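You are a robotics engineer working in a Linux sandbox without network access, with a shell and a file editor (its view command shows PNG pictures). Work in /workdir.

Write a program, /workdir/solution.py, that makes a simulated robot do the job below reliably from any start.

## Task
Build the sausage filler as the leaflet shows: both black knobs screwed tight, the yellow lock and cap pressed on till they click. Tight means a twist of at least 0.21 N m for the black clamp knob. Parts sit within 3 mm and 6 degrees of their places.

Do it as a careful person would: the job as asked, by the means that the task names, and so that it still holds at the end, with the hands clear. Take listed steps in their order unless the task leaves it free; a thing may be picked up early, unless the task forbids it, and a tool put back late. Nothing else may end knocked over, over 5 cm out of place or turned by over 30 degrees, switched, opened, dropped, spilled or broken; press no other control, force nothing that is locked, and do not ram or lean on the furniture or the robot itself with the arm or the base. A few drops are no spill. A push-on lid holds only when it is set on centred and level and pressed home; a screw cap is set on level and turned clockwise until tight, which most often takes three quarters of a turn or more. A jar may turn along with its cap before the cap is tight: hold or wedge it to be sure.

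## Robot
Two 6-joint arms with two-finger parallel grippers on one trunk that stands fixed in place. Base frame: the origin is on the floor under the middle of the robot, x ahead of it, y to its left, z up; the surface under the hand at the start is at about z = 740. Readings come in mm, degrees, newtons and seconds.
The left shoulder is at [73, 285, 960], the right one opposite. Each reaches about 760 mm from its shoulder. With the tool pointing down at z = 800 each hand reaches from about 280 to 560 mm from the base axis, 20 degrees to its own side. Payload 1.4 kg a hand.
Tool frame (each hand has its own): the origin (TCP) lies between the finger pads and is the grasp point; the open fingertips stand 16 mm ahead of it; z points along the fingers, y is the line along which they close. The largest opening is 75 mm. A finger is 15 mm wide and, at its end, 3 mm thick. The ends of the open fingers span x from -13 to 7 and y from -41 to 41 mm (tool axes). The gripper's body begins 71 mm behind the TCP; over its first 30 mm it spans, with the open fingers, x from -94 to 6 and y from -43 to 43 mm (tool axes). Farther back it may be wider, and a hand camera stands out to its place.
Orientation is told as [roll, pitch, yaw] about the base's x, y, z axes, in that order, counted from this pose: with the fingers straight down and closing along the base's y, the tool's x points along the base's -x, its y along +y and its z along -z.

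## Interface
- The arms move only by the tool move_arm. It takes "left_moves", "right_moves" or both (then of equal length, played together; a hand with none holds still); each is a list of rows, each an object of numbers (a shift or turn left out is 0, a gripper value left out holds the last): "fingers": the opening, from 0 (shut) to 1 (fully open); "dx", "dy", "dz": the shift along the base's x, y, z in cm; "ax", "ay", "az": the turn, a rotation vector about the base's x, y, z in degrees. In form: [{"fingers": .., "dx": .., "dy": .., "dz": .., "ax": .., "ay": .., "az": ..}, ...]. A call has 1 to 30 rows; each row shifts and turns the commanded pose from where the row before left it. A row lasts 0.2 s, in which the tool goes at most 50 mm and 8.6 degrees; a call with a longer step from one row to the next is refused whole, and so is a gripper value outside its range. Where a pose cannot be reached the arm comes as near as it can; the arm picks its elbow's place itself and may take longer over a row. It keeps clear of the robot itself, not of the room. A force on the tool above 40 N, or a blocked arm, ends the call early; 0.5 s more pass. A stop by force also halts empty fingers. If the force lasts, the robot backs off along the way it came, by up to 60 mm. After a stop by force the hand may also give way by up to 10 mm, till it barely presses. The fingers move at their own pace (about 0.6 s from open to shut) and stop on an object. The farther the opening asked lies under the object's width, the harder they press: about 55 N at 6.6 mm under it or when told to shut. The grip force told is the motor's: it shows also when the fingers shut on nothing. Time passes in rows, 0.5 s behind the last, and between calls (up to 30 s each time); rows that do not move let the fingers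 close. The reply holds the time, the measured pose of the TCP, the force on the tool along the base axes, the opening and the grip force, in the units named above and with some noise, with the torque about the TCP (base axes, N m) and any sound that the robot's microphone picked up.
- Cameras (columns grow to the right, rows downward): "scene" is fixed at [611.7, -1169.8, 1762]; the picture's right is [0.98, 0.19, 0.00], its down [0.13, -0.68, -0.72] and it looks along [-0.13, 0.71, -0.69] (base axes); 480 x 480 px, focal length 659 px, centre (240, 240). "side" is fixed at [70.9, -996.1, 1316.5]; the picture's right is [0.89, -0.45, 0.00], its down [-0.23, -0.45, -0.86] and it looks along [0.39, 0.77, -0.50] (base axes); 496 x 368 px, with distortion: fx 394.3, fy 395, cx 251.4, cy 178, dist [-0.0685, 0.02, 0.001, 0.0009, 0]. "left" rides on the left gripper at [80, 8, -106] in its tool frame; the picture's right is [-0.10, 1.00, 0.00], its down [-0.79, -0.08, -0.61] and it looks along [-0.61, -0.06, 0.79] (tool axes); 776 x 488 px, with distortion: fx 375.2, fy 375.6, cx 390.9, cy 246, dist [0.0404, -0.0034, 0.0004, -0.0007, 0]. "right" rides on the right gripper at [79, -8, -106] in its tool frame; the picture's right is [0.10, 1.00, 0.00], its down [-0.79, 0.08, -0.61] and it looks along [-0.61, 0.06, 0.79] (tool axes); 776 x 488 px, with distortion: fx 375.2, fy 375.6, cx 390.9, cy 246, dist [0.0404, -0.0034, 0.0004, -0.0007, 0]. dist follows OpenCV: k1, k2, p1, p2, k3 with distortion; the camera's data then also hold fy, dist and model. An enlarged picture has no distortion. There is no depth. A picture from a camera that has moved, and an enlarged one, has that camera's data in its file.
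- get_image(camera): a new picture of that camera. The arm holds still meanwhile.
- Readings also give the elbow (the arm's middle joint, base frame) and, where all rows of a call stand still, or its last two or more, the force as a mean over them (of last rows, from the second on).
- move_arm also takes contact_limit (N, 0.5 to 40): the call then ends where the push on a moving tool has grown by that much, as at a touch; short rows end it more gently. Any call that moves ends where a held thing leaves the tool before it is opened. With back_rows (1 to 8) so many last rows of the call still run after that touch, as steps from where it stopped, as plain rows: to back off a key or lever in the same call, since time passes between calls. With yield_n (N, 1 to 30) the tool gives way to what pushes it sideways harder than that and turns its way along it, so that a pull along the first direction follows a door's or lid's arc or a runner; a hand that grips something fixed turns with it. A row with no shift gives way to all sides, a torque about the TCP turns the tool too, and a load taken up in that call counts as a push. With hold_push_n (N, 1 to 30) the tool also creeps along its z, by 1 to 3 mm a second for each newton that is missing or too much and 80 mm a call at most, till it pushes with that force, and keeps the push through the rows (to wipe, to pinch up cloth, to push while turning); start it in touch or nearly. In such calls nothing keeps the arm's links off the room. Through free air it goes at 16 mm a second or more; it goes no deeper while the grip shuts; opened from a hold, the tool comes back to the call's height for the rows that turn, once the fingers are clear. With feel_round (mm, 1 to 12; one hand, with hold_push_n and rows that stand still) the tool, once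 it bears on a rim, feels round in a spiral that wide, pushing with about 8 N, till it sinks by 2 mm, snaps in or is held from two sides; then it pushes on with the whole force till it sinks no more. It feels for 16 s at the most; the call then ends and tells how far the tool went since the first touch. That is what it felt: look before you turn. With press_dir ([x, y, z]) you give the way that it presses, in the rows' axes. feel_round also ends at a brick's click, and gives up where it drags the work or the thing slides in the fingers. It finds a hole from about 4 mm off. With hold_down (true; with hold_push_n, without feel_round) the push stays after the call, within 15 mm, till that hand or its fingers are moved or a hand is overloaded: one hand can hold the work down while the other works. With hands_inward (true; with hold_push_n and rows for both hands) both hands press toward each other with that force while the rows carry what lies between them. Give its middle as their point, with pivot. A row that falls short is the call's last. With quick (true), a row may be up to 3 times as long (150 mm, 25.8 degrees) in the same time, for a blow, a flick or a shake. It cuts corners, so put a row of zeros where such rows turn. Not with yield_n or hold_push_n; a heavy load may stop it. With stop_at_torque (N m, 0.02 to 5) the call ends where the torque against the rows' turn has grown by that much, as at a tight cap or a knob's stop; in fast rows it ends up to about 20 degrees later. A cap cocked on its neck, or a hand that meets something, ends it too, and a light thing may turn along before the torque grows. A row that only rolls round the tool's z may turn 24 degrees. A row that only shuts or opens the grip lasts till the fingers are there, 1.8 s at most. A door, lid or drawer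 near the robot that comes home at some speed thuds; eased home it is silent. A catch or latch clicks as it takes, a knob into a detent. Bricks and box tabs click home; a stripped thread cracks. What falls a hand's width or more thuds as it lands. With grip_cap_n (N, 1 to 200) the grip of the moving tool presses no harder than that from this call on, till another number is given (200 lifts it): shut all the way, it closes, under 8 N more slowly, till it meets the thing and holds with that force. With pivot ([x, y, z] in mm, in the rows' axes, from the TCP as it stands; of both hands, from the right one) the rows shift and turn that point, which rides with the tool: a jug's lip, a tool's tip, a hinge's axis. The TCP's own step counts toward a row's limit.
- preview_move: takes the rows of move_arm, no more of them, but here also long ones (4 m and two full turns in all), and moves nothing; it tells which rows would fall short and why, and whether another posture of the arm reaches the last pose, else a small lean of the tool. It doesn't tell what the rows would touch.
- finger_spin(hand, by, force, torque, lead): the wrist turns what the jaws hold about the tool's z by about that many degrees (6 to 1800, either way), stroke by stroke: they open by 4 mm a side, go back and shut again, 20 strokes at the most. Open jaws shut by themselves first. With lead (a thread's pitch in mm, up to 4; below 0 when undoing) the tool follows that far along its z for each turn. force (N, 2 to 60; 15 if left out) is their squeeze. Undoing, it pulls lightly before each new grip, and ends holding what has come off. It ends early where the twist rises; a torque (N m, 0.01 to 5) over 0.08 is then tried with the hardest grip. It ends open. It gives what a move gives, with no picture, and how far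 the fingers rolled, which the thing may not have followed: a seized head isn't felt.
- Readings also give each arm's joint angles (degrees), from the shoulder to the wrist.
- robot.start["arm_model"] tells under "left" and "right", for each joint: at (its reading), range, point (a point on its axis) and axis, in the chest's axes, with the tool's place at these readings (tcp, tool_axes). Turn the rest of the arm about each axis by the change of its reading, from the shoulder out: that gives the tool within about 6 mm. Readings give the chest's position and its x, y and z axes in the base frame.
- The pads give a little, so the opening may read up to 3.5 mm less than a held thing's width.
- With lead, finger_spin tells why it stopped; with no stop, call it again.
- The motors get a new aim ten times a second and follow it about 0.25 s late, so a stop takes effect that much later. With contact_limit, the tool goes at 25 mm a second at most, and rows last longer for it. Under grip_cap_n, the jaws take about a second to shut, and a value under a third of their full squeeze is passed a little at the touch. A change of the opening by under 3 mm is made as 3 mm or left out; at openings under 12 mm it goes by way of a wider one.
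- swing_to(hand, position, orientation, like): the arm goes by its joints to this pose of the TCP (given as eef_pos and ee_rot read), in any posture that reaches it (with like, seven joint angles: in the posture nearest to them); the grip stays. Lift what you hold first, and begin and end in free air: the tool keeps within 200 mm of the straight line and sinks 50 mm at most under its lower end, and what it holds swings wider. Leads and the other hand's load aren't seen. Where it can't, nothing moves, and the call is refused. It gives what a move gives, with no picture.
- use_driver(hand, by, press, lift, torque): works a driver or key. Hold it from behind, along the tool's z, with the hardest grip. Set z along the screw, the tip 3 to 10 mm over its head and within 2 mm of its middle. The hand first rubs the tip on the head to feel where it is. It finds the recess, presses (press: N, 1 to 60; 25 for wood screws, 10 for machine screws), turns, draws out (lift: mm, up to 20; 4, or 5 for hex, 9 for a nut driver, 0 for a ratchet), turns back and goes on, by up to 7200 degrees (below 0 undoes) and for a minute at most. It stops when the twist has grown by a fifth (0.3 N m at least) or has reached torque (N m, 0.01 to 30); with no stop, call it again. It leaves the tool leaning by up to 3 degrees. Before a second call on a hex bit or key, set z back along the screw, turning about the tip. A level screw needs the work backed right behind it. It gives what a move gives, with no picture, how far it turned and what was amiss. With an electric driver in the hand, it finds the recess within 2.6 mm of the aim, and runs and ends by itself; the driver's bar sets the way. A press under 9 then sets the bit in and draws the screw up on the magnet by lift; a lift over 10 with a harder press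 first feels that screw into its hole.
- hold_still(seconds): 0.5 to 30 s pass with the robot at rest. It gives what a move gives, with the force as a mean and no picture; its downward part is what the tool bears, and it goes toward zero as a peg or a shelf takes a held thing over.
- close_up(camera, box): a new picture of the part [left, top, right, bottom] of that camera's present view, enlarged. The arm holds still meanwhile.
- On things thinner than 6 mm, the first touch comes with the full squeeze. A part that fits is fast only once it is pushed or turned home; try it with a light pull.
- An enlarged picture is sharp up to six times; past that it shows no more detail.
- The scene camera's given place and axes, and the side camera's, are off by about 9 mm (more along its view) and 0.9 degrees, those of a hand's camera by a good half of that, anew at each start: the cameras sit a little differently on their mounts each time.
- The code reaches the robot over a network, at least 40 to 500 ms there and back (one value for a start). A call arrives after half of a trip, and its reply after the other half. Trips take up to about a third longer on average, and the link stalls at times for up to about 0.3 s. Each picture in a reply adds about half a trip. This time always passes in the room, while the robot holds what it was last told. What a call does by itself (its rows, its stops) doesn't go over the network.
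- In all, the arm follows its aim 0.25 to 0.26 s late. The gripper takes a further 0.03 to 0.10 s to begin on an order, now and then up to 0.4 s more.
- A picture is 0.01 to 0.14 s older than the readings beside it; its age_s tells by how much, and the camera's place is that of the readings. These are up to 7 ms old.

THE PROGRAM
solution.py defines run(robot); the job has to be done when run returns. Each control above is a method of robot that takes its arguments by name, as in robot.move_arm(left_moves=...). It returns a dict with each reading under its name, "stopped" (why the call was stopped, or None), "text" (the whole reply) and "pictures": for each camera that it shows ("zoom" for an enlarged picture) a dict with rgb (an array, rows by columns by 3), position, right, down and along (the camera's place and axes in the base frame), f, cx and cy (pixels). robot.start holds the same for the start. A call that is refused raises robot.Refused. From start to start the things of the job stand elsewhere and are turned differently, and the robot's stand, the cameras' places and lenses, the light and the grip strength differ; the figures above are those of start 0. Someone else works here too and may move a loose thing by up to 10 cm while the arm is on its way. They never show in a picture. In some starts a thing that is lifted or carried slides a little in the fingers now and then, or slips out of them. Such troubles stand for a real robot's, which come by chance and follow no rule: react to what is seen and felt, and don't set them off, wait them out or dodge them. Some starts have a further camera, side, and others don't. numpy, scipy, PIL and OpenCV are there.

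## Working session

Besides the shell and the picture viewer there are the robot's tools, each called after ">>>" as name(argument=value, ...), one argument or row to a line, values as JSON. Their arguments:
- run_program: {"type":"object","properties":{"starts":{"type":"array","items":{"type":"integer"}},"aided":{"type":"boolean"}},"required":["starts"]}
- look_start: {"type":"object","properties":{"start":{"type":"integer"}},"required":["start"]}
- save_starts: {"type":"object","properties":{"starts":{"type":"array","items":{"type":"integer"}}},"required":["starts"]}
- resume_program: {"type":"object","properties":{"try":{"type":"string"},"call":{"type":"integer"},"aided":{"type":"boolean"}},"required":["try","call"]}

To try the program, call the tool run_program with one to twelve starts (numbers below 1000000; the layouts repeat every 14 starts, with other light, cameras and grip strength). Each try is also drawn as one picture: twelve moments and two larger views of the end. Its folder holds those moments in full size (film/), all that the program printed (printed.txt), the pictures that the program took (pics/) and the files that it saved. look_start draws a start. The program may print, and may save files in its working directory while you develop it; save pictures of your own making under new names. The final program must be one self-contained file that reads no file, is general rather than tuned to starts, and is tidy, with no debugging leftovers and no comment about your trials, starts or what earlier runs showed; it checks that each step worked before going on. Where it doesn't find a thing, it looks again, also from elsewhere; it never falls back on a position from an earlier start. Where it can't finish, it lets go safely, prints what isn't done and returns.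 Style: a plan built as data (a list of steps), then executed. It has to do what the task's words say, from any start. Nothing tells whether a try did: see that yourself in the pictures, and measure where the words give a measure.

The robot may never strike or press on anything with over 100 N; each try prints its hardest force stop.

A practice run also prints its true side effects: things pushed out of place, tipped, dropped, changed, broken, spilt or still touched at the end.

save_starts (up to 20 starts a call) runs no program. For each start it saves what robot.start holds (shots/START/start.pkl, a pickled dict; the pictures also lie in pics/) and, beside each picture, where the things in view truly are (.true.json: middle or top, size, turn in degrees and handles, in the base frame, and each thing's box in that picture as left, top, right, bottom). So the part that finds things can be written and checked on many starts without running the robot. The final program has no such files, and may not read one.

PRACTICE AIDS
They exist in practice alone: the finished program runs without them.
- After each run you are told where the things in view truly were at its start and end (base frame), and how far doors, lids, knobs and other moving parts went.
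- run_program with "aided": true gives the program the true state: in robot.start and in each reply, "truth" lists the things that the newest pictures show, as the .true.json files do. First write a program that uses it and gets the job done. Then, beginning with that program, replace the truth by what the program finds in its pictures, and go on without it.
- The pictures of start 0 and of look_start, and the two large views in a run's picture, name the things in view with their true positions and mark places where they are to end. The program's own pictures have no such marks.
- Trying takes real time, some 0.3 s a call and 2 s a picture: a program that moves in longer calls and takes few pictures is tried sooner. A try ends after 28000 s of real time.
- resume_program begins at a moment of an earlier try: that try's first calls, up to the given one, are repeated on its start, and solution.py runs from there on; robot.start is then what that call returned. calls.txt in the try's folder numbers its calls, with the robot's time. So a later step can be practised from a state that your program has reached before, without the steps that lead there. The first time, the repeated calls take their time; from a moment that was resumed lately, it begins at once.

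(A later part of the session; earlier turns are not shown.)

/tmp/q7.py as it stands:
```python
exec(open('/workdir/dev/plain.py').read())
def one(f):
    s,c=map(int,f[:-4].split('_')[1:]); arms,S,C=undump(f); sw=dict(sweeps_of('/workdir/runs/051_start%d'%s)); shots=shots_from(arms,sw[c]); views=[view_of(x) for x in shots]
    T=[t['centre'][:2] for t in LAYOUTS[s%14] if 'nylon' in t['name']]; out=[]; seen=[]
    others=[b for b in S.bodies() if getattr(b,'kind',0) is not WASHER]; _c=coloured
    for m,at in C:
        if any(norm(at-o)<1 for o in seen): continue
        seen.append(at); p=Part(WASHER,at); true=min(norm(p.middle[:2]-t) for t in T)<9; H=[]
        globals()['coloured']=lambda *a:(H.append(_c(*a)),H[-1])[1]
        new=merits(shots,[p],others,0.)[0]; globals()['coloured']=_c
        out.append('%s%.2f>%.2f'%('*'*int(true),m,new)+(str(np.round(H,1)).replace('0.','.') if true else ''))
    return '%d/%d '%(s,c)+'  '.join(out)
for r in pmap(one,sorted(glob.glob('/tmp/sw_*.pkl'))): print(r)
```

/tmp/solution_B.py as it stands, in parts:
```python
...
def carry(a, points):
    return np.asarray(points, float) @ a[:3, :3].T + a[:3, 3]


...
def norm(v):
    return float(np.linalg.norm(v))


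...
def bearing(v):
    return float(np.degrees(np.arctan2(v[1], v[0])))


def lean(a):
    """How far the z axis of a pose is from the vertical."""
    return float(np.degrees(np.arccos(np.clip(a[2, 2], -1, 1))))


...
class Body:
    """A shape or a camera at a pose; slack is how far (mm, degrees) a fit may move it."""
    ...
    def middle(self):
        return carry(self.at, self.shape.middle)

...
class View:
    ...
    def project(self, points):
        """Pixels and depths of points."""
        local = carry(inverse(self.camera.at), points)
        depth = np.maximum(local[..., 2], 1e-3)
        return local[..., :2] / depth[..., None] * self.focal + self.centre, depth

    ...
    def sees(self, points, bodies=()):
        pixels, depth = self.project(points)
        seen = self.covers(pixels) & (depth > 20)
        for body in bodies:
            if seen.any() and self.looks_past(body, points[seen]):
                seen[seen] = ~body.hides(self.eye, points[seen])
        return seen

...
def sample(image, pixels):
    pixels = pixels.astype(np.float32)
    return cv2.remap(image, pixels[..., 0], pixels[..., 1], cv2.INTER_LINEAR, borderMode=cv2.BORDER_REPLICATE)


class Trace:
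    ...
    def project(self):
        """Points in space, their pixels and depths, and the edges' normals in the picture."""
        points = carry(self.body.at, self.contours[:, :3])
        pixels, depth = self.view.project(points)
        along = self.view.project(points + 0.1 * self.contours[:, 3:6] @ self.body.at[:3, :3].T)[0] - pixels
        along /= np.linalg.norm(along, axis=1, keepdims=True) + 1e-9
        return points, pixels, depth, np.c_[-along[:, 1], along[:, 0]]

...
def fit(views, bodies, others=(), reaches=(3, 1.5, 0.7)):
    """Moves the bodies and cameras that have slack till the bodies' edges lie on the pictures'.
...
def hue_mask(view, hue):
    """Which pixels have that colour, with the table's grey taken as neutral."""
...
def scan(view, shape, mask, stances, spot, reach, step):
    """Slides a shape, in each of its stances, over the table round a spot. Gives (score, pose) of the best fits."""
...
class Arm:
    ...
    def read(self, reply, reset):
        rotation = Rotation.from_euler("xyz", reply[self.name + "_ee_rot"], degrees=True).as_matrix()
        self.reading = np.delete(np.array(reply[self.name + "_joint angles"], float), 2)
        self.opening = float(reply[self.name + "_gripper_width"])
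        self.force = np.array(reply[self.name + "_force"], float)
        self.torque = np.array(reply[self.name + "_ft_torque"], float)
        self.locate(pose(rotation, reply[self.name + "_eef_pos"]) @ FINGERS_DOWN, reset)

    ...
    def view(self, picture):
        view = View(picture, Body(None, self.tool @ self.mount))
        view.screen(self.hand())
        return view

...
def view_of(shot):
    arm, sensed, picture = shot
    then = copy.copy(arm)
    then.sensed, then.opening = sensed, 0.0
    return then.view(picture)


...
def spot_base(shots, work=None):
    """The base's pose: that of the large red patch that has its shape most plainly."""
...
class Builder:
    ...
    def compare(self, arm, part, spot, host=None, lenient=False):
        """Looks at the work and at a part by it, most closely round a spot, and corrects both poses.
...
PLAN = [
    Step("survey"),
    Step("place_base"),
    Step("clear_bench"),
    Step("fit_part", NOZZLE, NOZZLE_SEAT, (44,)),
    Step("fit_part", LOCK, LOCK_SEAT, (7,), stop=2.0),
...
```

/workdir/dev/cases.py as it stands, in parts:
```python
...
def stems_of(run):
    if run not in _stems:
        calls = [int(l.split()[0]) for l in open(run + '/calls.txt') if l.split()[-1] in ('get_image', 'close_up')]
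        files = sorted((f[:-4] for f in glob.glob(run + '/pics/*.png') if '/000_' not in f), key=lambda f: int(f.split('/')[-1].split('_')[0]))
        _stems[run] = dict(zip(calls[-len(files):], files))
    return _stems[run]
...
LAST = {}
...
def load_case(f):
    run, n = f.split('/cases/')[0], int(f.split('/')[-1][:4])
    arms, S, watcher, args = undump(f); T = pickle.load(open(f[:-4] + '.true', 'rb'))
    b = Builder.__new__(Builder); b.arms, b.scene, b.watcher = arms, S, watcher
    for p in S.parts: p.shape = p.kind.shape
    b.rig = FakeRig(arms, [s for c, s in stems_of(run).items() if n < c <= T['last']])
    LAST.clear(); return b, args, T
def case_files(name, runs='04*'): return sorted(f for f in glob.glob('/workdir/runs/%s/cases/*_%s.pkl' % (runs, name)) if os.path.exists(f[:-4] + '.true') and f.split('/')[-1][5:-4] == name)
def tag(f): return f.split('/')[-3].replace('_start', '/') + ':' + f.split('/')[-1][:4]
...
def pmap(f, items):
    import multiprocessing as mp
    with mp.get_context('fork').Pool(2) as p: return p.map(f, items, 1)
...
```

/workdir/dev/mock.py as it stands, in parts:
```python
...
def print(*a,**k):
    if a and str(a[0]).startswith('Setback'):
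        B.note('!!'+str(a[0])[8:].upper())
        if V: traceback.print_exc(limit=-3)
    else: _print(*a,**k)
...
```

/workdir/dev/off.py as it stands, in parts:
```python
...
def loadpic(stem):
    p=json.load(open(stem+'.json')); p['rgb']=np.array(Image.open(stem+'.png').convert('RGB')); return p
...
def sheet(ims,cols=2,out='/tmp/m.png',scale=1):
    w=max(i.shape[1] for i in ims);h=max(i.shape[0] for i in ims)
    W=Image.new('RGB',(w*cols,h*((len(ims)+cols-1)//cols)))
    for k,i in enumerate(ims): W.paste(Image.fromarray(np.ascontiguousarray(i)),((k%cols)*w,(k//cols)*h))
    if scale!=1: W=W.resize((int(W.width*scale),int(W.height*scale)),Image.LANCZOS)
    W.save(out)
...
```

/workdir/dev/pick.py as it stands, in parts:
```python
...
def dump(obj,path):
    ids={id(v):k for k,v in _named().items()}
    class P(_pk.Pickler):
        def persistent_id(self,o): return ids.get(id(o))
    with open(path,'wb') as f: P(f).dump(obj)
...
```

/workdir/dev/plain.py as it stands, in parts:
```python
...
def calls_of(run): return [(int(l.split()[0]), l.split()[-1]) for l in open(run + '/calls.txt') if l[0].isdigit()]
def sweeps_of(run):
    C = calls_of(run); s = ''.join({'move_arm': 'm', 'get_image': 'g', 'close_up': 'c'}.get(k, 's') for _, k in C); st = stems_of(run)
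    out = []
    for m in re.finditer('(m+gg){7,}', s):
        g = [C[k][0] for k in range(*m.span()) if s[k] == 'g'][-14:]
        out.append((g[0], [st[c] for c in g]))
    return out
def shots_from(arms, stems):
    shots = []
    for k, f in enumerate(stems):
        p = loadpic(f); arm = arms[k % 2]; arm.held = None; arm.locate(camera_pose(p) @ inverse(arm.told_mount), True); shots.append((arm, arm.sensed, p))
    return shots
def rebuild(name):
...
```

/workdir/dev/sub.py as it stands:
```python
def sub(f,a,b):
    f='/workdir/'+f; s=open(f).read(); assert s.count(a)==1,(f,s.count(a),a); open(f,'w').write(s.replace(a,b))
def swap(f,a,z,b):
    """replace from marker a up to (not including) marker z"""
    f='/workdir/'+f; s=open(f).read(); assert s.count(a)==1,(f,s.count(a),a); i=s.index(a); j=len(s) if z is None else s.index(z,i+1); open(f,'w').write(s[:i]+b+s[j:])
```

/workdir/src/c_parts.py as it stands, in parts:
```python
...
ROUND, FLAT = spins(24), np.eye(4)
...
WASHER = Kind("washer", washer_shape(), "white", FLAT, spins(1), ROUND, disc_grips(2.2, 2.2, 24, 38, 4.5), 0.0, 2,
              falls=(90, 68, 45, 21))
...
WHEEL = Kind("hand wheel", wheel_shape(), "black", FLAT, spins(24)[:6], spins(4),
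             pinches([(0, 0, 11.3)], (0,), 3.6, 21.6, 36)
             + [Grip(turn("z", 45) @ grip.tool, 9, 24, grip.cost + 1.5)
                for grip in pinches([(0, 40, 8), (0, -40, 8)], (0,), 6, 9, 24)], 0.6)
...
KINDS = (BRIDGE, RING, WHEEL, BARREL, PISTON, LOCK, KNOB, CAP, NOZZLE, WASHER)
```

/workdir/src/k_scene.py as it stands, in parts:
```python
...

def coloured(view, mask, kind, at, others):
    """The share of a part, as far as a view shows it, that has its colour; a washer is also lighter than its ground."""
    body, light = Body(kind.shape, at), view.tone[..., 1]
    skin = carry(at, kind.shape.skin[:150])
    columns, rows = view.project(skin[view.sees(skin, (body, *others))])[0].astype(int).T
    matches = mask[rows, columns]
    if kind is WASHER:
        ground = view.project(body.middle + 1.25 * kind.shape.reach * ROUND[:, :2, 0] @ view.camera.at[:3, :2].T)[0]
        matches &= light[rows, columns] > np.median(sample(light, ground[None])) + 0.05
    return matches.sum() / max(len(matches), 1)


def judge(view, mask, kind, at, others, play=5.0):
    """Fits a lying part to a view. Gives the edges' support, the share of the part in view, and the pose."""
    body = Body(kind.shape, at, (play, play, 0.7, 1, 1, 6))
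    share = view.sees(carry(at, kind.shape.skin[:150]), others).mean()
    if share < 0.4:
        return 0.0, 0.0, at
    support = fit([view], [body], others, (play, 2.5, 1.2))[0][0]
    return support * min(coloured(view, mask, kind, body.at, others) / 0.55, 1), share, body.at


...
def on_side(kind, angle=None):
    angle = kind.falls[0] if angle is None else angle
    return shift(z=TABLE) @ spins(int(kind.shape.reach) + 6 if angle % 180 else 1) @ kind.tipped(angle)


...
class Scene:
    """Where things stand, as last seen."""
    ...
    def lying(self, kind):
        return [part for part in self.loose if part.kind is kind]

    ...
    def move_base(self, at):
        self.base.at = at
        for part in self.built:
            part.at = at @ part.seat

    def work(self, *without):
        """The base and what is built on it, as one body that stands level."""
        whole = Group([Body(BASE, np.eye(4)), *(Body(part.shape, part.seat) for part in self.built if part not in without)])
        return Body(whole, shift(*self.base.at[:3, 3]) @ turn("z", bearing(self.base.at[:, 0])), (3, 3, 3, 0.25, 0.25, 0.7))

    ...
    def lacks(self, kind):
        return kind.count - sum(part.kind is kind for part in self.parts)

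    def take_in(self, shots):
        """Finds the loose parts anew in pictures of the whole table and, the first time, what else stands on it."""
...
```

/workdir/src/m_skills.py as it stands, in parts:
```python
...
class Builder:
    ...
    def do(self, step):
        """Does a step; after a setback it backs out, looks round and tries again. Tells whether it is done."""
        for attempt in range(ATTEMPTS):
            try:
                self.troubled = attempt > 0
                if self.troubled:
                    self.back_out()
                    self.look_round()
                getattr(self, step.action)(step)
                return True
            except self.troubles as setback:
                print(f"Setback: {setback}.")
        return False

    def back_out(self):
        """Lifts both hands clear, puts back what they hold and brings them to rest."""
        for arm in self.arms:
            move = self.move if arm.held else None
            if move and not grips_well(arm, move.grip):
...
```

```bash
cd /workdir; python3 - <<'E'
exec(open('/workdir/dev/sub.py').read())
swap('src/k_scene.py','def coloured(','def judge','''def coloured(view, mask, kind, at, others):
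    """How far a part, where a view shows it, has its colour; a washer also has to be lighter than what lies round it."""
    body, light = Body(kind.shape, at), view.tone[..., 1]
    skin = carry(at, kind.shape.skin[:150])
    columns, rows = view.project(skin[view.sees(skin, (body, *others))])[0].astype(int).T
    share = mask[rows, columns].sum() / max(len(rows), 1)
    if kind is WASHER and share:
        ground = view.project(body.middle + 1.25 * kind.shape.reach * ROUND[:, :2, 0] @ view.camera.at[:3, :2].T)[0]
        share *= np.clip((np.percentile(light[rows, columns], 75) - np.median(sample(light, ground[None]))) / 0.14, 0, 1)
    return share


''')
E
export OMP_NUM_THREADS=1 OPENBLAS_NUM_THREADS=1; time python3 /tmp/q7.py | sed 's/\[[^]]*\]//g'
cat > /tmp/q8.py <<'E'
exec(open('/workdir/dev/cases.py').read())
def one(f):
    try: b,args,T=load_case(f)
    except Exception as e: return None
    arm,part=args[:2]
    if part is arm.held or not part.kind.small: return None
    try: ok=b.compare(*args)
    except Exception as e: return None
    views,bodies,others,r=LAST['fit']
    return part.kind.name,ok,tag(f),[coloured(v,hue_mask(v,part.kind.hue),part.kind,bodies[1].at,[bodies[0],*others]) for v in views], (norm(part.middle-T['abs']) if T['abs'] is not None else -1)
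F=case_files('compare','04[689]*')
R=[r for r in pmap(one,F) if r]; pickle.dump(R,open('/tmp/q8.pkl','wb'))
for k in sorted({r[0] for r in R}):
    rs=sorted((r for r in R if r[0]==k and r[1]),key=lambda r:max(r[3][1::2])); print(k,len(rs),[(r[2],np.round(r[3],2).tolist(),round(r[4])) for r in rs[:5]])
E
time timeout 500 python3 /tmp/q8.py
```

```text
82/13 *0.72>0.72  *0.65>0.65
83/13 *0.70>0.70  *0.53>0.53  0.35>0.00
84/13 *0.70>0.70  *0.69>0.69
85/13 *0.76>0.76  *0.68>0.68  0.43>0.00  0.40>0.00  0.31>0.00
86/13 *0.79>0.79  *0.69>0.69  0.40>0.00
87/13 *0.74>0.74  *0.70>0.70  0.34>0.34
88/13 *0.73>0.73  *0.69>0.69  *0.61>0.61  0.43>0.00
89/13 *0.63>0.63  0.39>0.00  0.37>0.00  0.32>0.00  *0.68>0.67  0.40>0.38  0.35>0.29  0.32>0.00
89/157 *0.68>0.67  0.33>0.01  *0.45>0.43  0.31>0.00  0.61>0.00  0.34>0.00  0.32>0.26  0.32>0.00  0.30>0.17
89/193 0.33>0.00  0.37>0.00  0.33>0.00  0.31>0.10  0.31>0.22
89/58 *0.62>0.61  *0.49>0.45  0.35>0.32  0.32>0.30
90/13 *0.53>0.53  *0.51>0.50  0.42>0.00  0.38>0.38  0.37>0.00  0.36>0.02
90/59 
91/13 *0.77>0.77  *0.60>0.60
92/13 *0.64>0.64  *0.60>0.60  0.39>0.00
93/13 *0.68>0.68  *0.67>0.66  0.36>0.00  0.34>0.10
black knob 40 [('048/57:0792', [0.73, 0.79, 0.8, 0.8], 4), ('048/58:0524', [0.77, 0.75, 0.78, 0.85], 3), ('046/46:0797', [0.75, 0.79, 0.79, 0.86], 3), ('048/60:0698', [0.85, 0.85, 0.69, 0.86], 2), ('046/42:0538', [0.81, 0.87, 0.84, 0.85], 4)]
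washer 45 [('048/61:0730', [0.0, 0.0, 0.0, 0.0], 333), ('048/61:0885', [0.0, 0.0, 0.0, 0.0], 334), ('048/61:1035', [0.0, 0.0, 0.08, 0.0], 334), ('048/65:0595', [0.66, 0.69, 0.79, 0.71], 2), ('046/51:0706', [0.74, 0.74, 0.64, 0.73], 2)]
yellow cap 19 [('046/42:0943', [0.81, 0.72, 0.84, 0.8], 4), ('046/50:1172', [0.81, 0.77, 0.83, 0.8], 2), ('048/63:1006', [0.7, 0.7, 0.74, 0.81], 4), ('046/51:1183', [0.81, 0.74, 0.85, 0.83], 1), ('048/66:1206', [0.96, 0.83, 0.9, 0.83], 1)]
yellow lock 24 [('046/43:0241', [0.0, 0.17, 0.14, 0.14], 2), ('048/63:0200', [0.17, 0.37, 0.58, 0.58], 2), ('048/58:0161', [0.53, 0.63, 0.64, 0.61], 5), ('048/59:0239', [0.6, 0.65, 0.56, 0.69], 3), ('048/61:0334', [0.58, 0.7, 0.44, 0.49], 4)]
real	0m23.448s
user	0m43.740s
sys	0m0.743s

real	3m50.317s
user	7m13.080s
sys	0m7.649s
```

```bash
cd /workdir; python3 - <<'E'
exec(open('/workdir/dev/sub.py').read())
sub('src/m_skills.py','''            return False
        if host:
''','''            return False
        if part is not arm.held and part.kind.small and part.kind.falls and all(
                coloured(view, hue_mask(view, part.kind.hue), part.kind, seen.at, [work, *others]) < 0.3 for view in views):
            return False
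        if host:
''')
E
for r in runs/0[345]*_start{5,19,33,47,61,75}; do [ -d $r ] && echo $r $(cut -c1-60 $r/printed.txt | tr '\n' '|' | cut -c1-400); done; grep -n "Setback\|uncover\|look_round\| park \|sight .*washer\|lay_down" runs/048_start61/log.txt | cut -c1-190 | sed -n 1,70p
```

```text
runs/040_start5 244 the fingers missed the blue ring.|315 the piston cannot be moved.|FAILED fit part (blue ring)|calls 315 clock 671 cpu 99|
runs/043_start33 calls 1134 clock 2896 cpu 272|
runs/048_start61 699 the washer is not to be seen.|852 the washer is not to be seen.|1004 the washer is not to be seen.|1160 the washer is not to be seen.|1314 the washer is not to be seen.|1464 the washer is not to be seen.|FAILED fit part (washer)|calls 1464 clock 3608 cpu 725|
runs/049_start75 Setback: the blue ring does not sit well.|Setback: the washer has slipped from the fingers.|Setback: the washer is not where it was.|Setback: the washer is not where it was.|Setback: the washer is not where it was.|Setback: the washer is not where it was.|Setback: the washer is not where it was.|Setback: the washer is not where it was.|Not done: fit part (washer), fit part (black knob), tighten |
6:  56  145.4   park barrel .
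19:  67  194.8    lay_down Move(left tilt 18->18 cost 1.7) [ -4.2 -43.5 108.1]
42:  90  254.1   park yellow cap .
55: 104  287.2    lay_down Move(left tilt 53->53 cost 6.4) [-7.2  0.  17.1]
90: 130  366.4     uncover Kind(name='nozzle', shape=<<run_path>.Shape object at 0x7f46
142: 173  463.3     uncover Kind(name='yellow lock', shape=<<run_path>.Shape object at 0
147: 178  484.8      look_round
148: 201  528.6      =look_round -> None base err [-1.2  2.4  0.   0.   0.   0.7] at [430.  261.2] yaw -40 lacks ['hand wheel', 'yellow lock', 'washer']
149: 201  528.6      park piston .
164: 213  567.0       lay_down Move(left tilt 18->18 cost 1.9) [ -3.8  -2.2 131.1]
175: 225  594.1      look_round
176: 248  637.5      =look_round -> None base err [-0.4  0.7  0.   0.   0.   0.8] at [430.9 259.5] yaw -40 lacks ['hand wheel', 'yellow lock', 'washer']
177: 248  637.5      park red bridge .
190: 263  683.4       lay_down Move(left tilt 41->41 cost 4.9) [-21.7   0.   14.6]
200: 276  733.2      look_round
201: 299  777.0      =look_round -> None base err [-1.7  0.2  0.   0.   0.   0.4] at [429.6 258.9] yaw -41 lacks ['hand wheel', 'washer']
259: 350  899.6     uncover Kind(name='blue ring', shape=<<run_path>.Shape object at 0x7
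303: 393  983.0     uncover Kind(name='barrel', shape=<<run_path>.Shape object at 0x7f46
348: 435 1068.8     uncover Kind(name='piston', shape=<<run_path>.Shape object at 0x7f46
404: 485 1172.4     uncover Kind(name='red bridge', shape=<<run_path>.Shape object at 0x
511: 582 1372.9     uncover Kind(name='washer', shape=<<run_path>.Shape object at 0x7f46
516: 586 1389.9      look_round
517: 609 1433.5      =look_round -> None base err [ 0.1 -3.3  0.   0.   0.   0.9] at [431.4 255.5] yaw -40 lacks ['hand wheel', 'washer']
518: 609 1433.5      park black knob .
531: 619 1474.0       lay_down Move(left tilt 10->10 cost 1.4) [-3.2  0.  19.8]
541: 630 1502.2      look_round
542: 653 1545.7      =look_round -> None base err [-5.7  1.8  0.   0.   0.   1.1] at [425.6 260.6] yaw -40 lacks ['hand wheel', 'washer']
543: 653 1545.7      park black knob .
556: 665 1590.3       lay_down Move(left tilt 10->10 cost 1.5) [-3.2  0.  19.8]
566: 676 1617.2      look_round
567: 699 1661.0      =look_round -> None base err [-4.6  0.1  0.   0.   0.   1.1] at [426.7 258.9] yaw -40 lacks ['hand wheel', 'washer']
568: 699 1661.0  !!!! Setback: the washer is not to be seen. uncover < fetch < bring < fit_part < do
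570: 703 1686.4  look_round
571: 725 1728.5  =look_round -> None base err [-5.9 -1.5  0.   0.   0.   1.2] at [425.4 257.3] yaw -40 lacks ['hand wheel', 'washer']
583: 735 1764.2     uncover Kind(name='washer', shape=<<run_path>.Shape object at 0x7f46
588: 739 1786.5      look_round
589: 762 1830.2      =look_round -> None base err [-5.3 -0.4  0.   0.   0.   1.2] at [426.  258.4] yaw -40 lacks ['hand wheel', 'washer']
590: 762 1830.2      park black knob .
603: 773 1872.5       lay_down Move(left tilt 10->10 cost 1.3) [-3.2  0.  19.8]
613: 785 1905.1      look_round
614: 808 1948.4      =look_round -> None base err [ 0.1 -3.9  0.   0.   0.   1.2] at [431.3 254.9] yaw -40 lacks ['hand wheel', 'washer']
615: 808 1948.4      park black knob .
628: 818 1985.2       lay_down Move(left tilt 10->10 cost 1.3) [-3.2  0.  19.8]
638: 829 2011.9      look_round
639: 852 2055.3      =look_round -> None base err [-4.3  0.6  0.   0.   0.   1. ] at [427.  259.4] yaw -40 lacks ['hand wheel', 'washer']
640: 852 2055.3  !!!! Setback: the washer is not to be seen. uncover < fetch < bring < fit_part < do
644: 858 2086.4  look_round
645: 880 2128.5  =look_round -> None base err [-5.4 -0.2  0.   0.   0.   0.9] at [425.8 258.6] yaw -40 lacks ['hand wheel', 'washer']
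657: 890 2165.6     uncover Kind(name='washer', shape=<<run_path>.Shape object at 0x7f46
662: 894 2186.5      look_round
663: 917 2230.0      =look_round -> None base err [-0.4  3.4  0.   0.   0.   0.8] at [430.9 262.2] yaw -40 lacks ['hand wheel', 'washer']
664: 917 2230.0      park black knob .
677: 927 2265.3       lay_down Move(left tilt 10->10 cost 1.5) [-3.2  0.  19.8]
687: 938 2289.5      look_round
688: 961 2333.2      =look_round -> None base err [ 0.4 -1.8  0.   0.   0.   0.9] at [431.7 257. ] yaw -40 lacks ['hand wheel', 'washer']
689: 961 2333.2      park black knob .
702: 972 2376.9       lay_down Move(left tilt 10->10 cost 1.3) [-3.2  0.  19.8]
710: 981 2400.4      look_round
711:1004 2443.9      =look_round -> None base err [-4.3  0.2  0.   0.   0.   0.9] at [427. 259.] yaw -40 lacks ['hand wheel', 'washer']
712:1004 2443.9  !!!! Setback: the washer is not to be seen. uncover < fetch < bring < fit_part < do
714:1008 2470.8  look_round
715:1030 2512.8  =look_round -> None base err [-1.  -3.1  0.   0.   0.   1.3] at [430.2 255.6] yaw -40 lacks ['hand wheel', 'washer']
727:1040 2543.2     uncover Kind(name='washer', shape=<<run_path>.Shape object at 0x7f46
732:1044 2562.9      look_round
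733:1067 2606.8      =look_round -> None base err [ 0.3 -1.5  0.   0.   0.   1.1] at [431.6 257.3] yaw -40 lacks ['hand wheel', 'washer']
734:1067 2606.8      park black knob .
747:1079 2646.5       lay_down Move(left tilt 10->10 cost 1.4) [-3.2  0.  19.8]
757:1090 2671.0      look_round
758:1113 2714.7      =look_round -> None base err [-7.   0.6  0.   0.   0.   1.3] at [424.3 259.4] yaw -40 lacks ['hand wheel', 'washer']
759:1113 2714.7      park black knob .
```

>>> save_starts(
  starts=[75],
)

```text
shots/75: start.pkl, pics/000_scene.true.json, pics/000_right.true.json, pics/000_left.true.json, pics/000_side.true.json
```

```bash
cd /workdir; cat > /tmp/q9.py <<'E'
exec(open('/workdir/dev/plain.py').read())
_fp=find_parts; OUT=[]
def fp(shots,stances,marks,others,depth):
    r=_fp(shots,stances,marks,others,depth)
    w=[(m,p) for m,p in r if m>0.3]
    if w: OUT.append('d%d '%depth+' '.join('%s@%.0f(%.0f,%.0f)%.2f'%(p.kind.name[-4:],lean(p.at),*p.middle[:2],m) for m,p in w[:4]))
    return r
def one(job):
    name,lo=job; arms,base=rebuild(name); sw=sweeps_of('/workdir/runs/'+name); S=Scene(base); S.take_in(shots_from(arms,sw[0][1])); res=[name+str([c for c,_ in sw])+str([k.name for k in KINDS if S.lacks(k)])]
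    for step in PLAN[3:11]:
        if step.action=='fit_part' and S.lying(step.kind): p=S.lying(step.kind)[0]; p.place=p.seat=step.seat
    globals()['find_parts']=fp
    for c,stems in [x for x in sw if x[0]>lo][:6]:
        OUT.clear(); shots=shots_from(arms,stems)
        try: S.move_base(spot_base(shots,S.work()))
        except Setback: res.append('%d no base'%c); continue
        S.take_in(shots); res.append('%d %s => %s'%(c,' | '.join(OUT),' '.join('%s@%.0f(%.0f,%.0f)'%(p.kind.name[-4:],lean(p.at),*p.middle[:2]) for p in S.loose if p.kind in (WASHER,WHEEL))))
    return '\n'.join(res)
for r in pmap(one,[('051_start89',600),('049_start75',560)]): print(r)
E
export OMP_NUM_THREADS=1 OPENBLAS_NUM_THREADS=1; sleep 5; time timeout 570 python3 /tmp/q9.py
```

```text
051_start89[13, 58, 157, 193, 629, 679, 715, 765, 801, 870, 927, 1001, 1065, 1123]['washer']
629  => heel@0(610,-271)
679 d2 sher@0(630,-275)0.30 | d8 sher@0(630,-275)0.30 => heel@0(610,-271)
715  => heel@0(610,-271)
765  => heel@0(610,-271)
801  => heel@0(610,-271)
870 d4 sher@90(499,328)0.40 => heel@0(610,-271)
049_start75[13, 80, 378, 596, 682, 724, 761, 795, 829, 863, 897]['washer']
596 no base
682 no base
724 d2 heel@1(380,-18)0.63 | d2 sher@0(370,11)0.38 sher@0(356,-24)0.32 | d8 sher@0(359,-13)0.39 sher@0(370,11)0.38 sher@0(356,-24)0.32 | d4 sher@89(743,260)0.36 => heel@0(380,-18)
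761 no base
795 no base
829 no base
real	2m51.364s
user	4m33.265s
sys	0m1.069s
```

View /workdir/runs/049_start75/film.png

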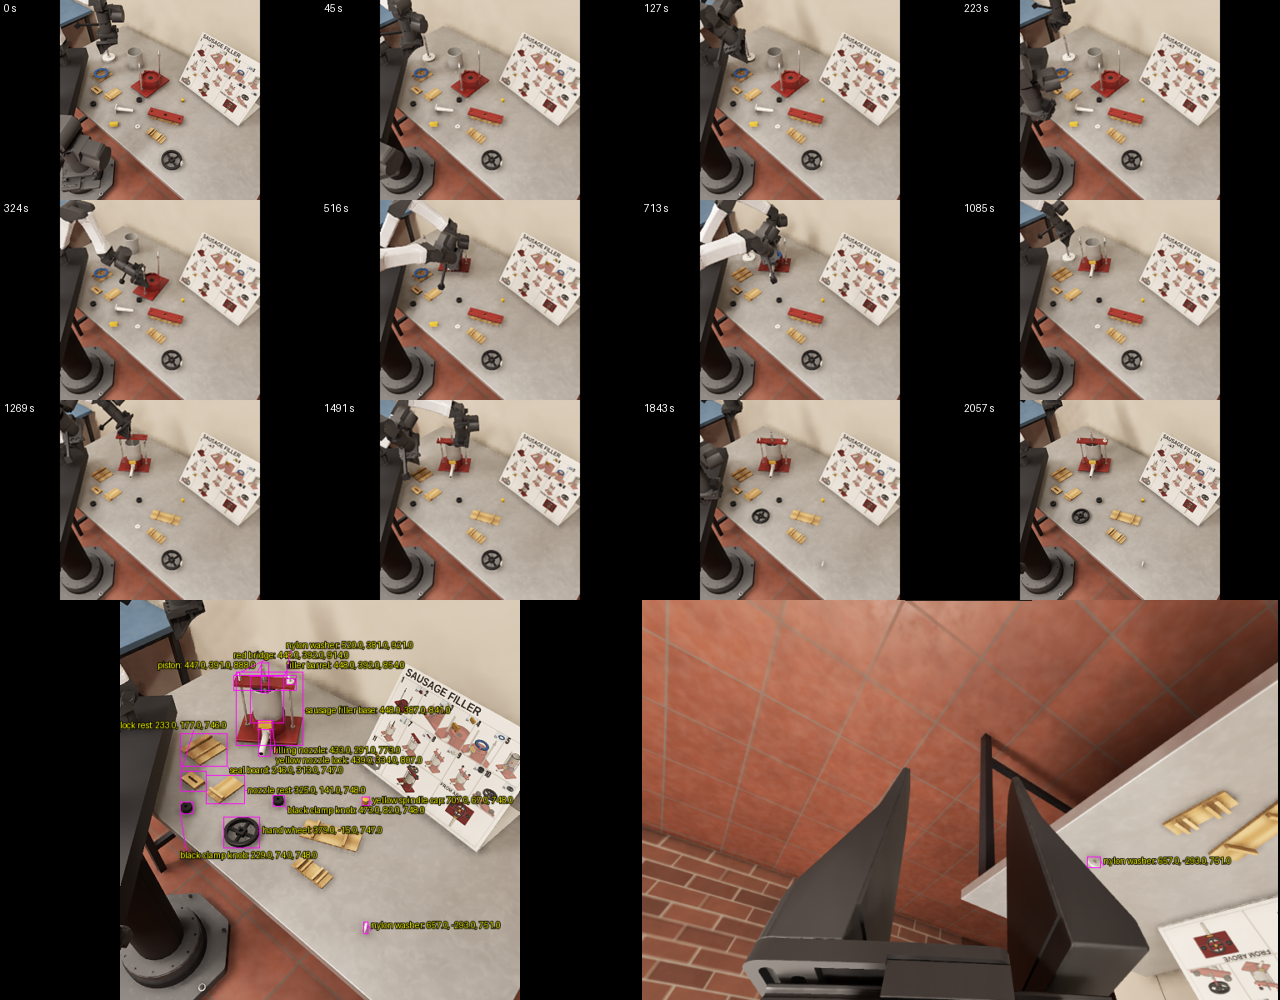

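```bash
cd /workdir; cat > /tmp/q10.py <<'E'
exec(open('/workdir/dev/plain.py').read())
name='049_start75'; arms,base=rebuild(name); sw=dict(sweeps_of('/workdir/runs/'+name)); print([a.offsets for a in arms],base[:3,3]); ims=[]
for c in (724,761,795,829):
    for k,shot in enumerate(shots_from(arms,sw[c])):
        v=view_of(shot); P=np.array([657,-293,751.])
        if not v.sees(P[None])[0]: continue
        mask=hue_mask(v,'white'); f=scan(v,WASHER.shape,mask.astype(np.uint8),on_side(WASHER),(657,-293),15,1.5)
        px=v.project(P)[0].astype(int); line='%d/%d d%.0f px%s '%(c,k,norm(P-v.eye),px)
        if f:
            b=Body(WASHER.shape,f[0][1],(5,5,.7,1,1,6)); s=fit([v],[b],[],(5,2.5,1.2))[0]
            line+='scan %.2f sup %.2f/%d col %.2f at %s yaw %.0f'%(f[0][0],*s,coloured(v,mask,WASHER,b.at,[]),b.middle,bearing(b.at[:,2]))
        print(line); im=np.pad(np.clip(np.exp(v.tone)-25,0,255).astype(np.uint8),((30,30),(30,30),(0,0)))[px[1]:px[1]+60,px[0]:px[0]+60]; ims.append(cv2.resize(im,(240,240),interpolation=cv2.INTER_CUBIC)[::-1,::-1])
sheet(ims,5)
E
export OMP_NUM_THREADS=1 OPENBLAS_NUM_THREADS=1; python3 /tmp/q10.py; cat > /tmp/q11.py <<'E'
exec(open('/workdir/dev/plain.py').read())
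run='/workdir/runs/049_start75'; st=stems_of(run); calls=calls_of(run)
for k,(c,n) in enumerate(calls):
    if c>690 and n=='close_up' and calls[k-1][1] in('swing_to','move_arm'):
        p=loadpic(st[c]); pos=np.array(p['position']); d=np.array(p['along'])+np.array(p['right'])*(p['rgb'].shape[1]/2-p['cx'])/p['f']+np.array(p['down'])*(p['rgb'].shape[0]/2-p['cy'])/p['f']
        print(c,st[c].split('/')[-1],pos+d*(748-pos[2])/d[2])
E
python3 /tmp/q11.py
```

```text
[array([ 0.3, -0.1, -0.3,  0. ,  0.6,  2.2]), array([ 0. ,  1. , -1.3, -0.1,  0.5, -2.6])] [540.5 206.4 740. ]
724/1 d663 px[267 326] scan 0.25 sup 0.43/108 col 0.00 at [ 647.9 -292.3  751.9] yaw 146
724/7 d520 px[315 212] scan 0.33 sup 0.56/109 col 0.16 at [ 659.6 -290.5  751.9] yaw 4
724/8 d781 px[215 350] scan 0.38 sup 0.78/98 col 0.36 at [ 664.4 -287.9  751.9] yaw 19
724/9 d434 px[441  91] scan 0.34 sup 0.82/106 col 0.31 at [ 660.4 -297.7  751.8] yaw 157
724/12 d789 px[ 17 224] scan 0.33 sup 0.54/108 col 0.04 at [ 655.  -278.1  751.9] yaw 168
761/0 d945 px[141 408] scan 0.46 sup 0.43/99 col 0.00 at [ 642.3 -280.4  751.9] yaw 36
761/5 d437 px[347  98] scan 0.41 sup 0.85/104 col 0.49 at [ 658.2 -297.5  751.8] yaw 159
761/6 d771 px[106 281] scan 0.30 sup 0.69/99 col 0.00 at [ 647.5 -285.   751.9] yaw 33
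761/7 d524 px[450 223] scan 0.36 sup 0.57/106 col 0.57 at [ 666.2 -299.   751.9] yaw 151
761/10 d639 px[571 215] scan 0.37 sup 0.64/98 col 0.10 at [ 661.8 -285.2  751.9] yaw 36
761/12 d795 px[179 316] scan 0.26 sup 0.60/110 col 0.38 at [ 653.7 -287.1  751.9] yaw 144
795/0 d974 px[ 40 401] scan 0.41 sup 0.31/99 col 0.05 at [ 641.5 -280.2  751.9] yaw 34
795/7 d518 px[367 223] scan 0.31 sup 0.49/98 col 0.45 at [ 656.9 -302.9  751.9] yaw 114
795/8 d744 px[269 332] scan 0.30 sup 0.54/99 col 0.00 at [ 653.1 -290.7  751.9] yaw 19
795/9 d432 px[496  33] scan 0.37 sup 0.81/106 col 0.38 at [ 660.3 -298.1  751.8] yaw 157
795/10 d664 px[483 269] scan 0.33 sup 0.69/98 col 0.31 at [ 659.2 -290.1  751.9] yaw 35
795/12 d790 px[ 86 269] scan 0.30 sup 0.54/109 col 0.40 at [ 653.6 -286.7  751.8] yaw 145
829/1 d659 px[286 327] scan 0.27 sup 0.54/109 col 0.00 at [ 649.6 -288.2  752. ] yaw -1
829/7 d519 px[336 218] scan 0.30 sup 0.48/105 col 0.01 at [ 654.8 -295.8  751.9] yaw 134
829/8 d765 px[239 344] scan 0.34 sup 0.50/99 col 0.00 at [ 665.3 -278.1  751.9] yaw 20
829/9 d433 px[463  70] scan 0.32 sup 0.57/106 col 0.58 at [ 665.1 -299.9  751.8] yaw 158
829/10 d678 px[452 286] scan 0.42 sup 0.68/98 col 0.00 at [ 657.  -286.4  751.9] yaw 33
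829/12 d789 px[ 47 248] scan 0.33 sup 0.58/110 col 0.46 at [ 653.9 -285.6  751.9] yaw 128
706 761_zoom [ 618.8 -270.3  748. ]
708 763_zoom [ 590.4 -273.6  748. ]
712 767_zoom [ 642.2 -271.6  748. ]
719 774_zoom [383.1 -14.  748. ]
748 804_zoom [ 650.9 -291.3  748. ]
751 807_zoom [ 659.8 -292.8  748. ]
785 841_zoom [ 658.7 -290.7  748. ]
819 876_zoom [ 657.1 -291.2  748. ]
853 911_zoom [ 660.4 -290.5  748. ]
887 946_zoom [ 662.7 -289.8  748. ]
921 980_zoom [ 656.1 -292.3  748. ]
```

View /tmp/m.png

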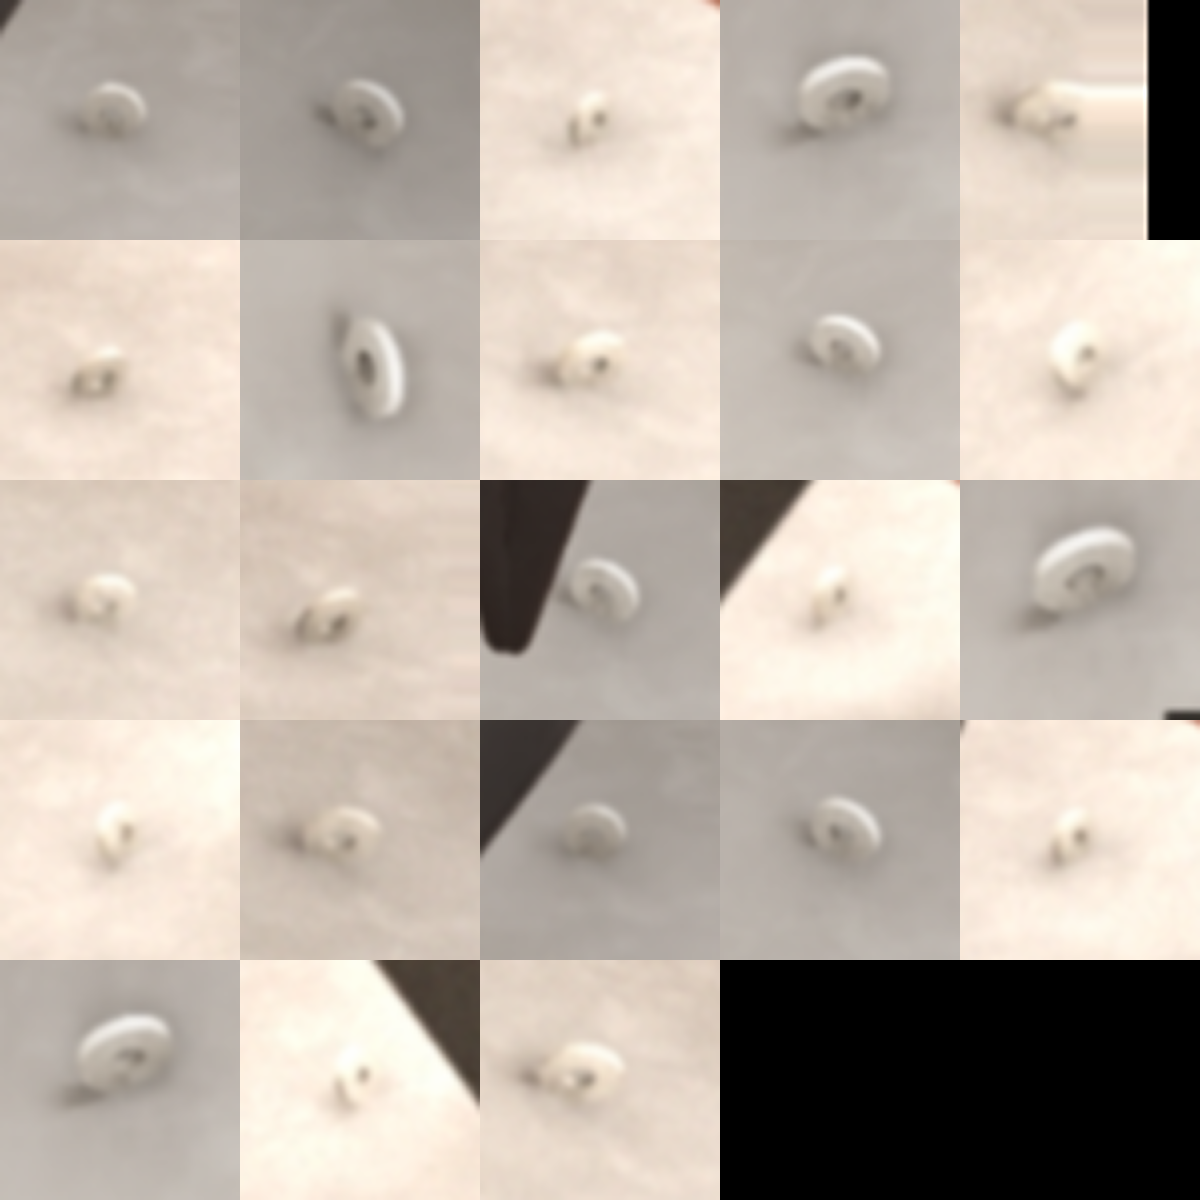

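```bash
cd /workdir && md5sum solution.py /tmp/solution_B.py && wc -l src/*.py && diff -r src /tmp/src_bak13 | head -200
```

```text
b21c01867dadc8cafc0c67a76bb043da  solution.py
b21c01867dadc8cafc0c67a76bb043da  /tmp/solution_B.py
   102 src/a_geometry.py
   173 src/b_shapes.py
   297 src/c_parts.py
   242 src/d_vision.py
   236 src/e_arm.py
    90 src/f_calibration.py
    82 src/i_rig.py
   114 src/j_survey.py
   308 src/k_scene.py
   582 src/l_planning.py
   839 src/m_skills.py
    59 src/n_plan.py
  3124 total
diff -r src/c_parts.py /tmp/src_bak13/c_parts.py
222,223c222
<     """Grips on the spindle, and rough ones for a toppled piston, also on its disc: the square ones stand it up again."""
<     floor, middle = inverse(PISTON_FALLEN), shift(z=7.5)
---
>     """Grips on the spindle, and rough ones for a toppled piston: those square to the spindle stand it up again."""
226,230c225,226
<     lying = pinches(carry(PISTON_FALLEN, [(0, 0, 80), (0, 0, 115)]), (0, 180), 10, 13, 40, 9, True, floor)
<     disc = pinches([(0, 0, 32)], (90, -90), 9, 15, 50, 9, True, middle @ turn("y", -90), TILTS + (62,))
<     disc += [replace(grip, cost=grip.cost + abs(skew) / 8, skew=middle @ floor @ turn("z", skew) @ inverse(middle @ floor))
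<              for grip in disc for skew in (-30, -15, 15, 30)]
<     return pinches([(0, 0, 128)], range(0, 90, 15), 14, 13, 56, tilts=TILTS[3:] + (62, 70, 78)) + square + lying + disc
---
>     lying = pinches(carry(PISTON_FALLEN, [(0, 0, 80), (0, 0, 115)]), (0, 180), 10, 13, 40, 9, True, inverse(PISTON_FALLEN))
>     return pinches([(0, 0, 128)], range(0, 90, 15), 14, 13, 56, tilts=TILTS[3:] + (62, 70, 78)) + square + lying
diff -r src/k_scene.py /tmp/src_bak13/k_scene.py
88,99d87
< def coloured(view, mask, kind, at, others):
<     """How far a part, where a view shows it, has its colour; a washer also has to be lighter than what lies round it."""
<     body, light = Body(kind.shape, at), view.tone[..., 1]
<     skin = carry(at, kind.shape.skin[:150])
<     columns, rows = view.project(skin[view.sees(skin, (body, *others))])[0].astype(int).T
<     share = mask[rows, columns].sum() / max(len(rows), 1)
<     if kind is WASHER and share:
<         ground = view.project(body.middle + 1.25 * kind.shape.reach * ROUND[:, :2, 0] @ view.camera.at[:3, :2].T)[0]
<         share *= np.clip((np.percentile(light[rows, columns], 75) - np.median(sample(light, ground[None]))) / 0.14, 0, 1)
<     return share
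< 
< 
103c91,92
<     share = view.sees(carry(at, kind.shape.skin[:150]), others).mean()
---
>     skin = carry(at, kind.shape.skin[:150])
>     share = view.sees(skin, others).mean()
107c96,99
<     return support * min(coloured(view, mask, kind, body.at, others) / 0.55, 1), share, body.at
---
>     skin = carry(body.at @ inverse(at), skin)
>     pixels = view.project(skin[view.sees(skin, (body, *others))])[0].astype(int)
>     hue = mask[pixels[:, 1], pixels[:, 0]].mean() if len(pixels) else 0.0
>     return support * min(hue / 0.55, 1), share, body.at
166d157
<     kept = [part for part in kept if footprint(part, 0).any()]
diff -r src/m_skills.py /tmp/src_bak13/m_skills.py
398,400d397
<         if part is not arm.held and part.kind.small and part.kind.falls and all(
<                 coloured(view, hue_mask(view, part.kind.hue), part.kind, seen.at, [work, *others]) < 0.3 for view in views):
<             return False
```

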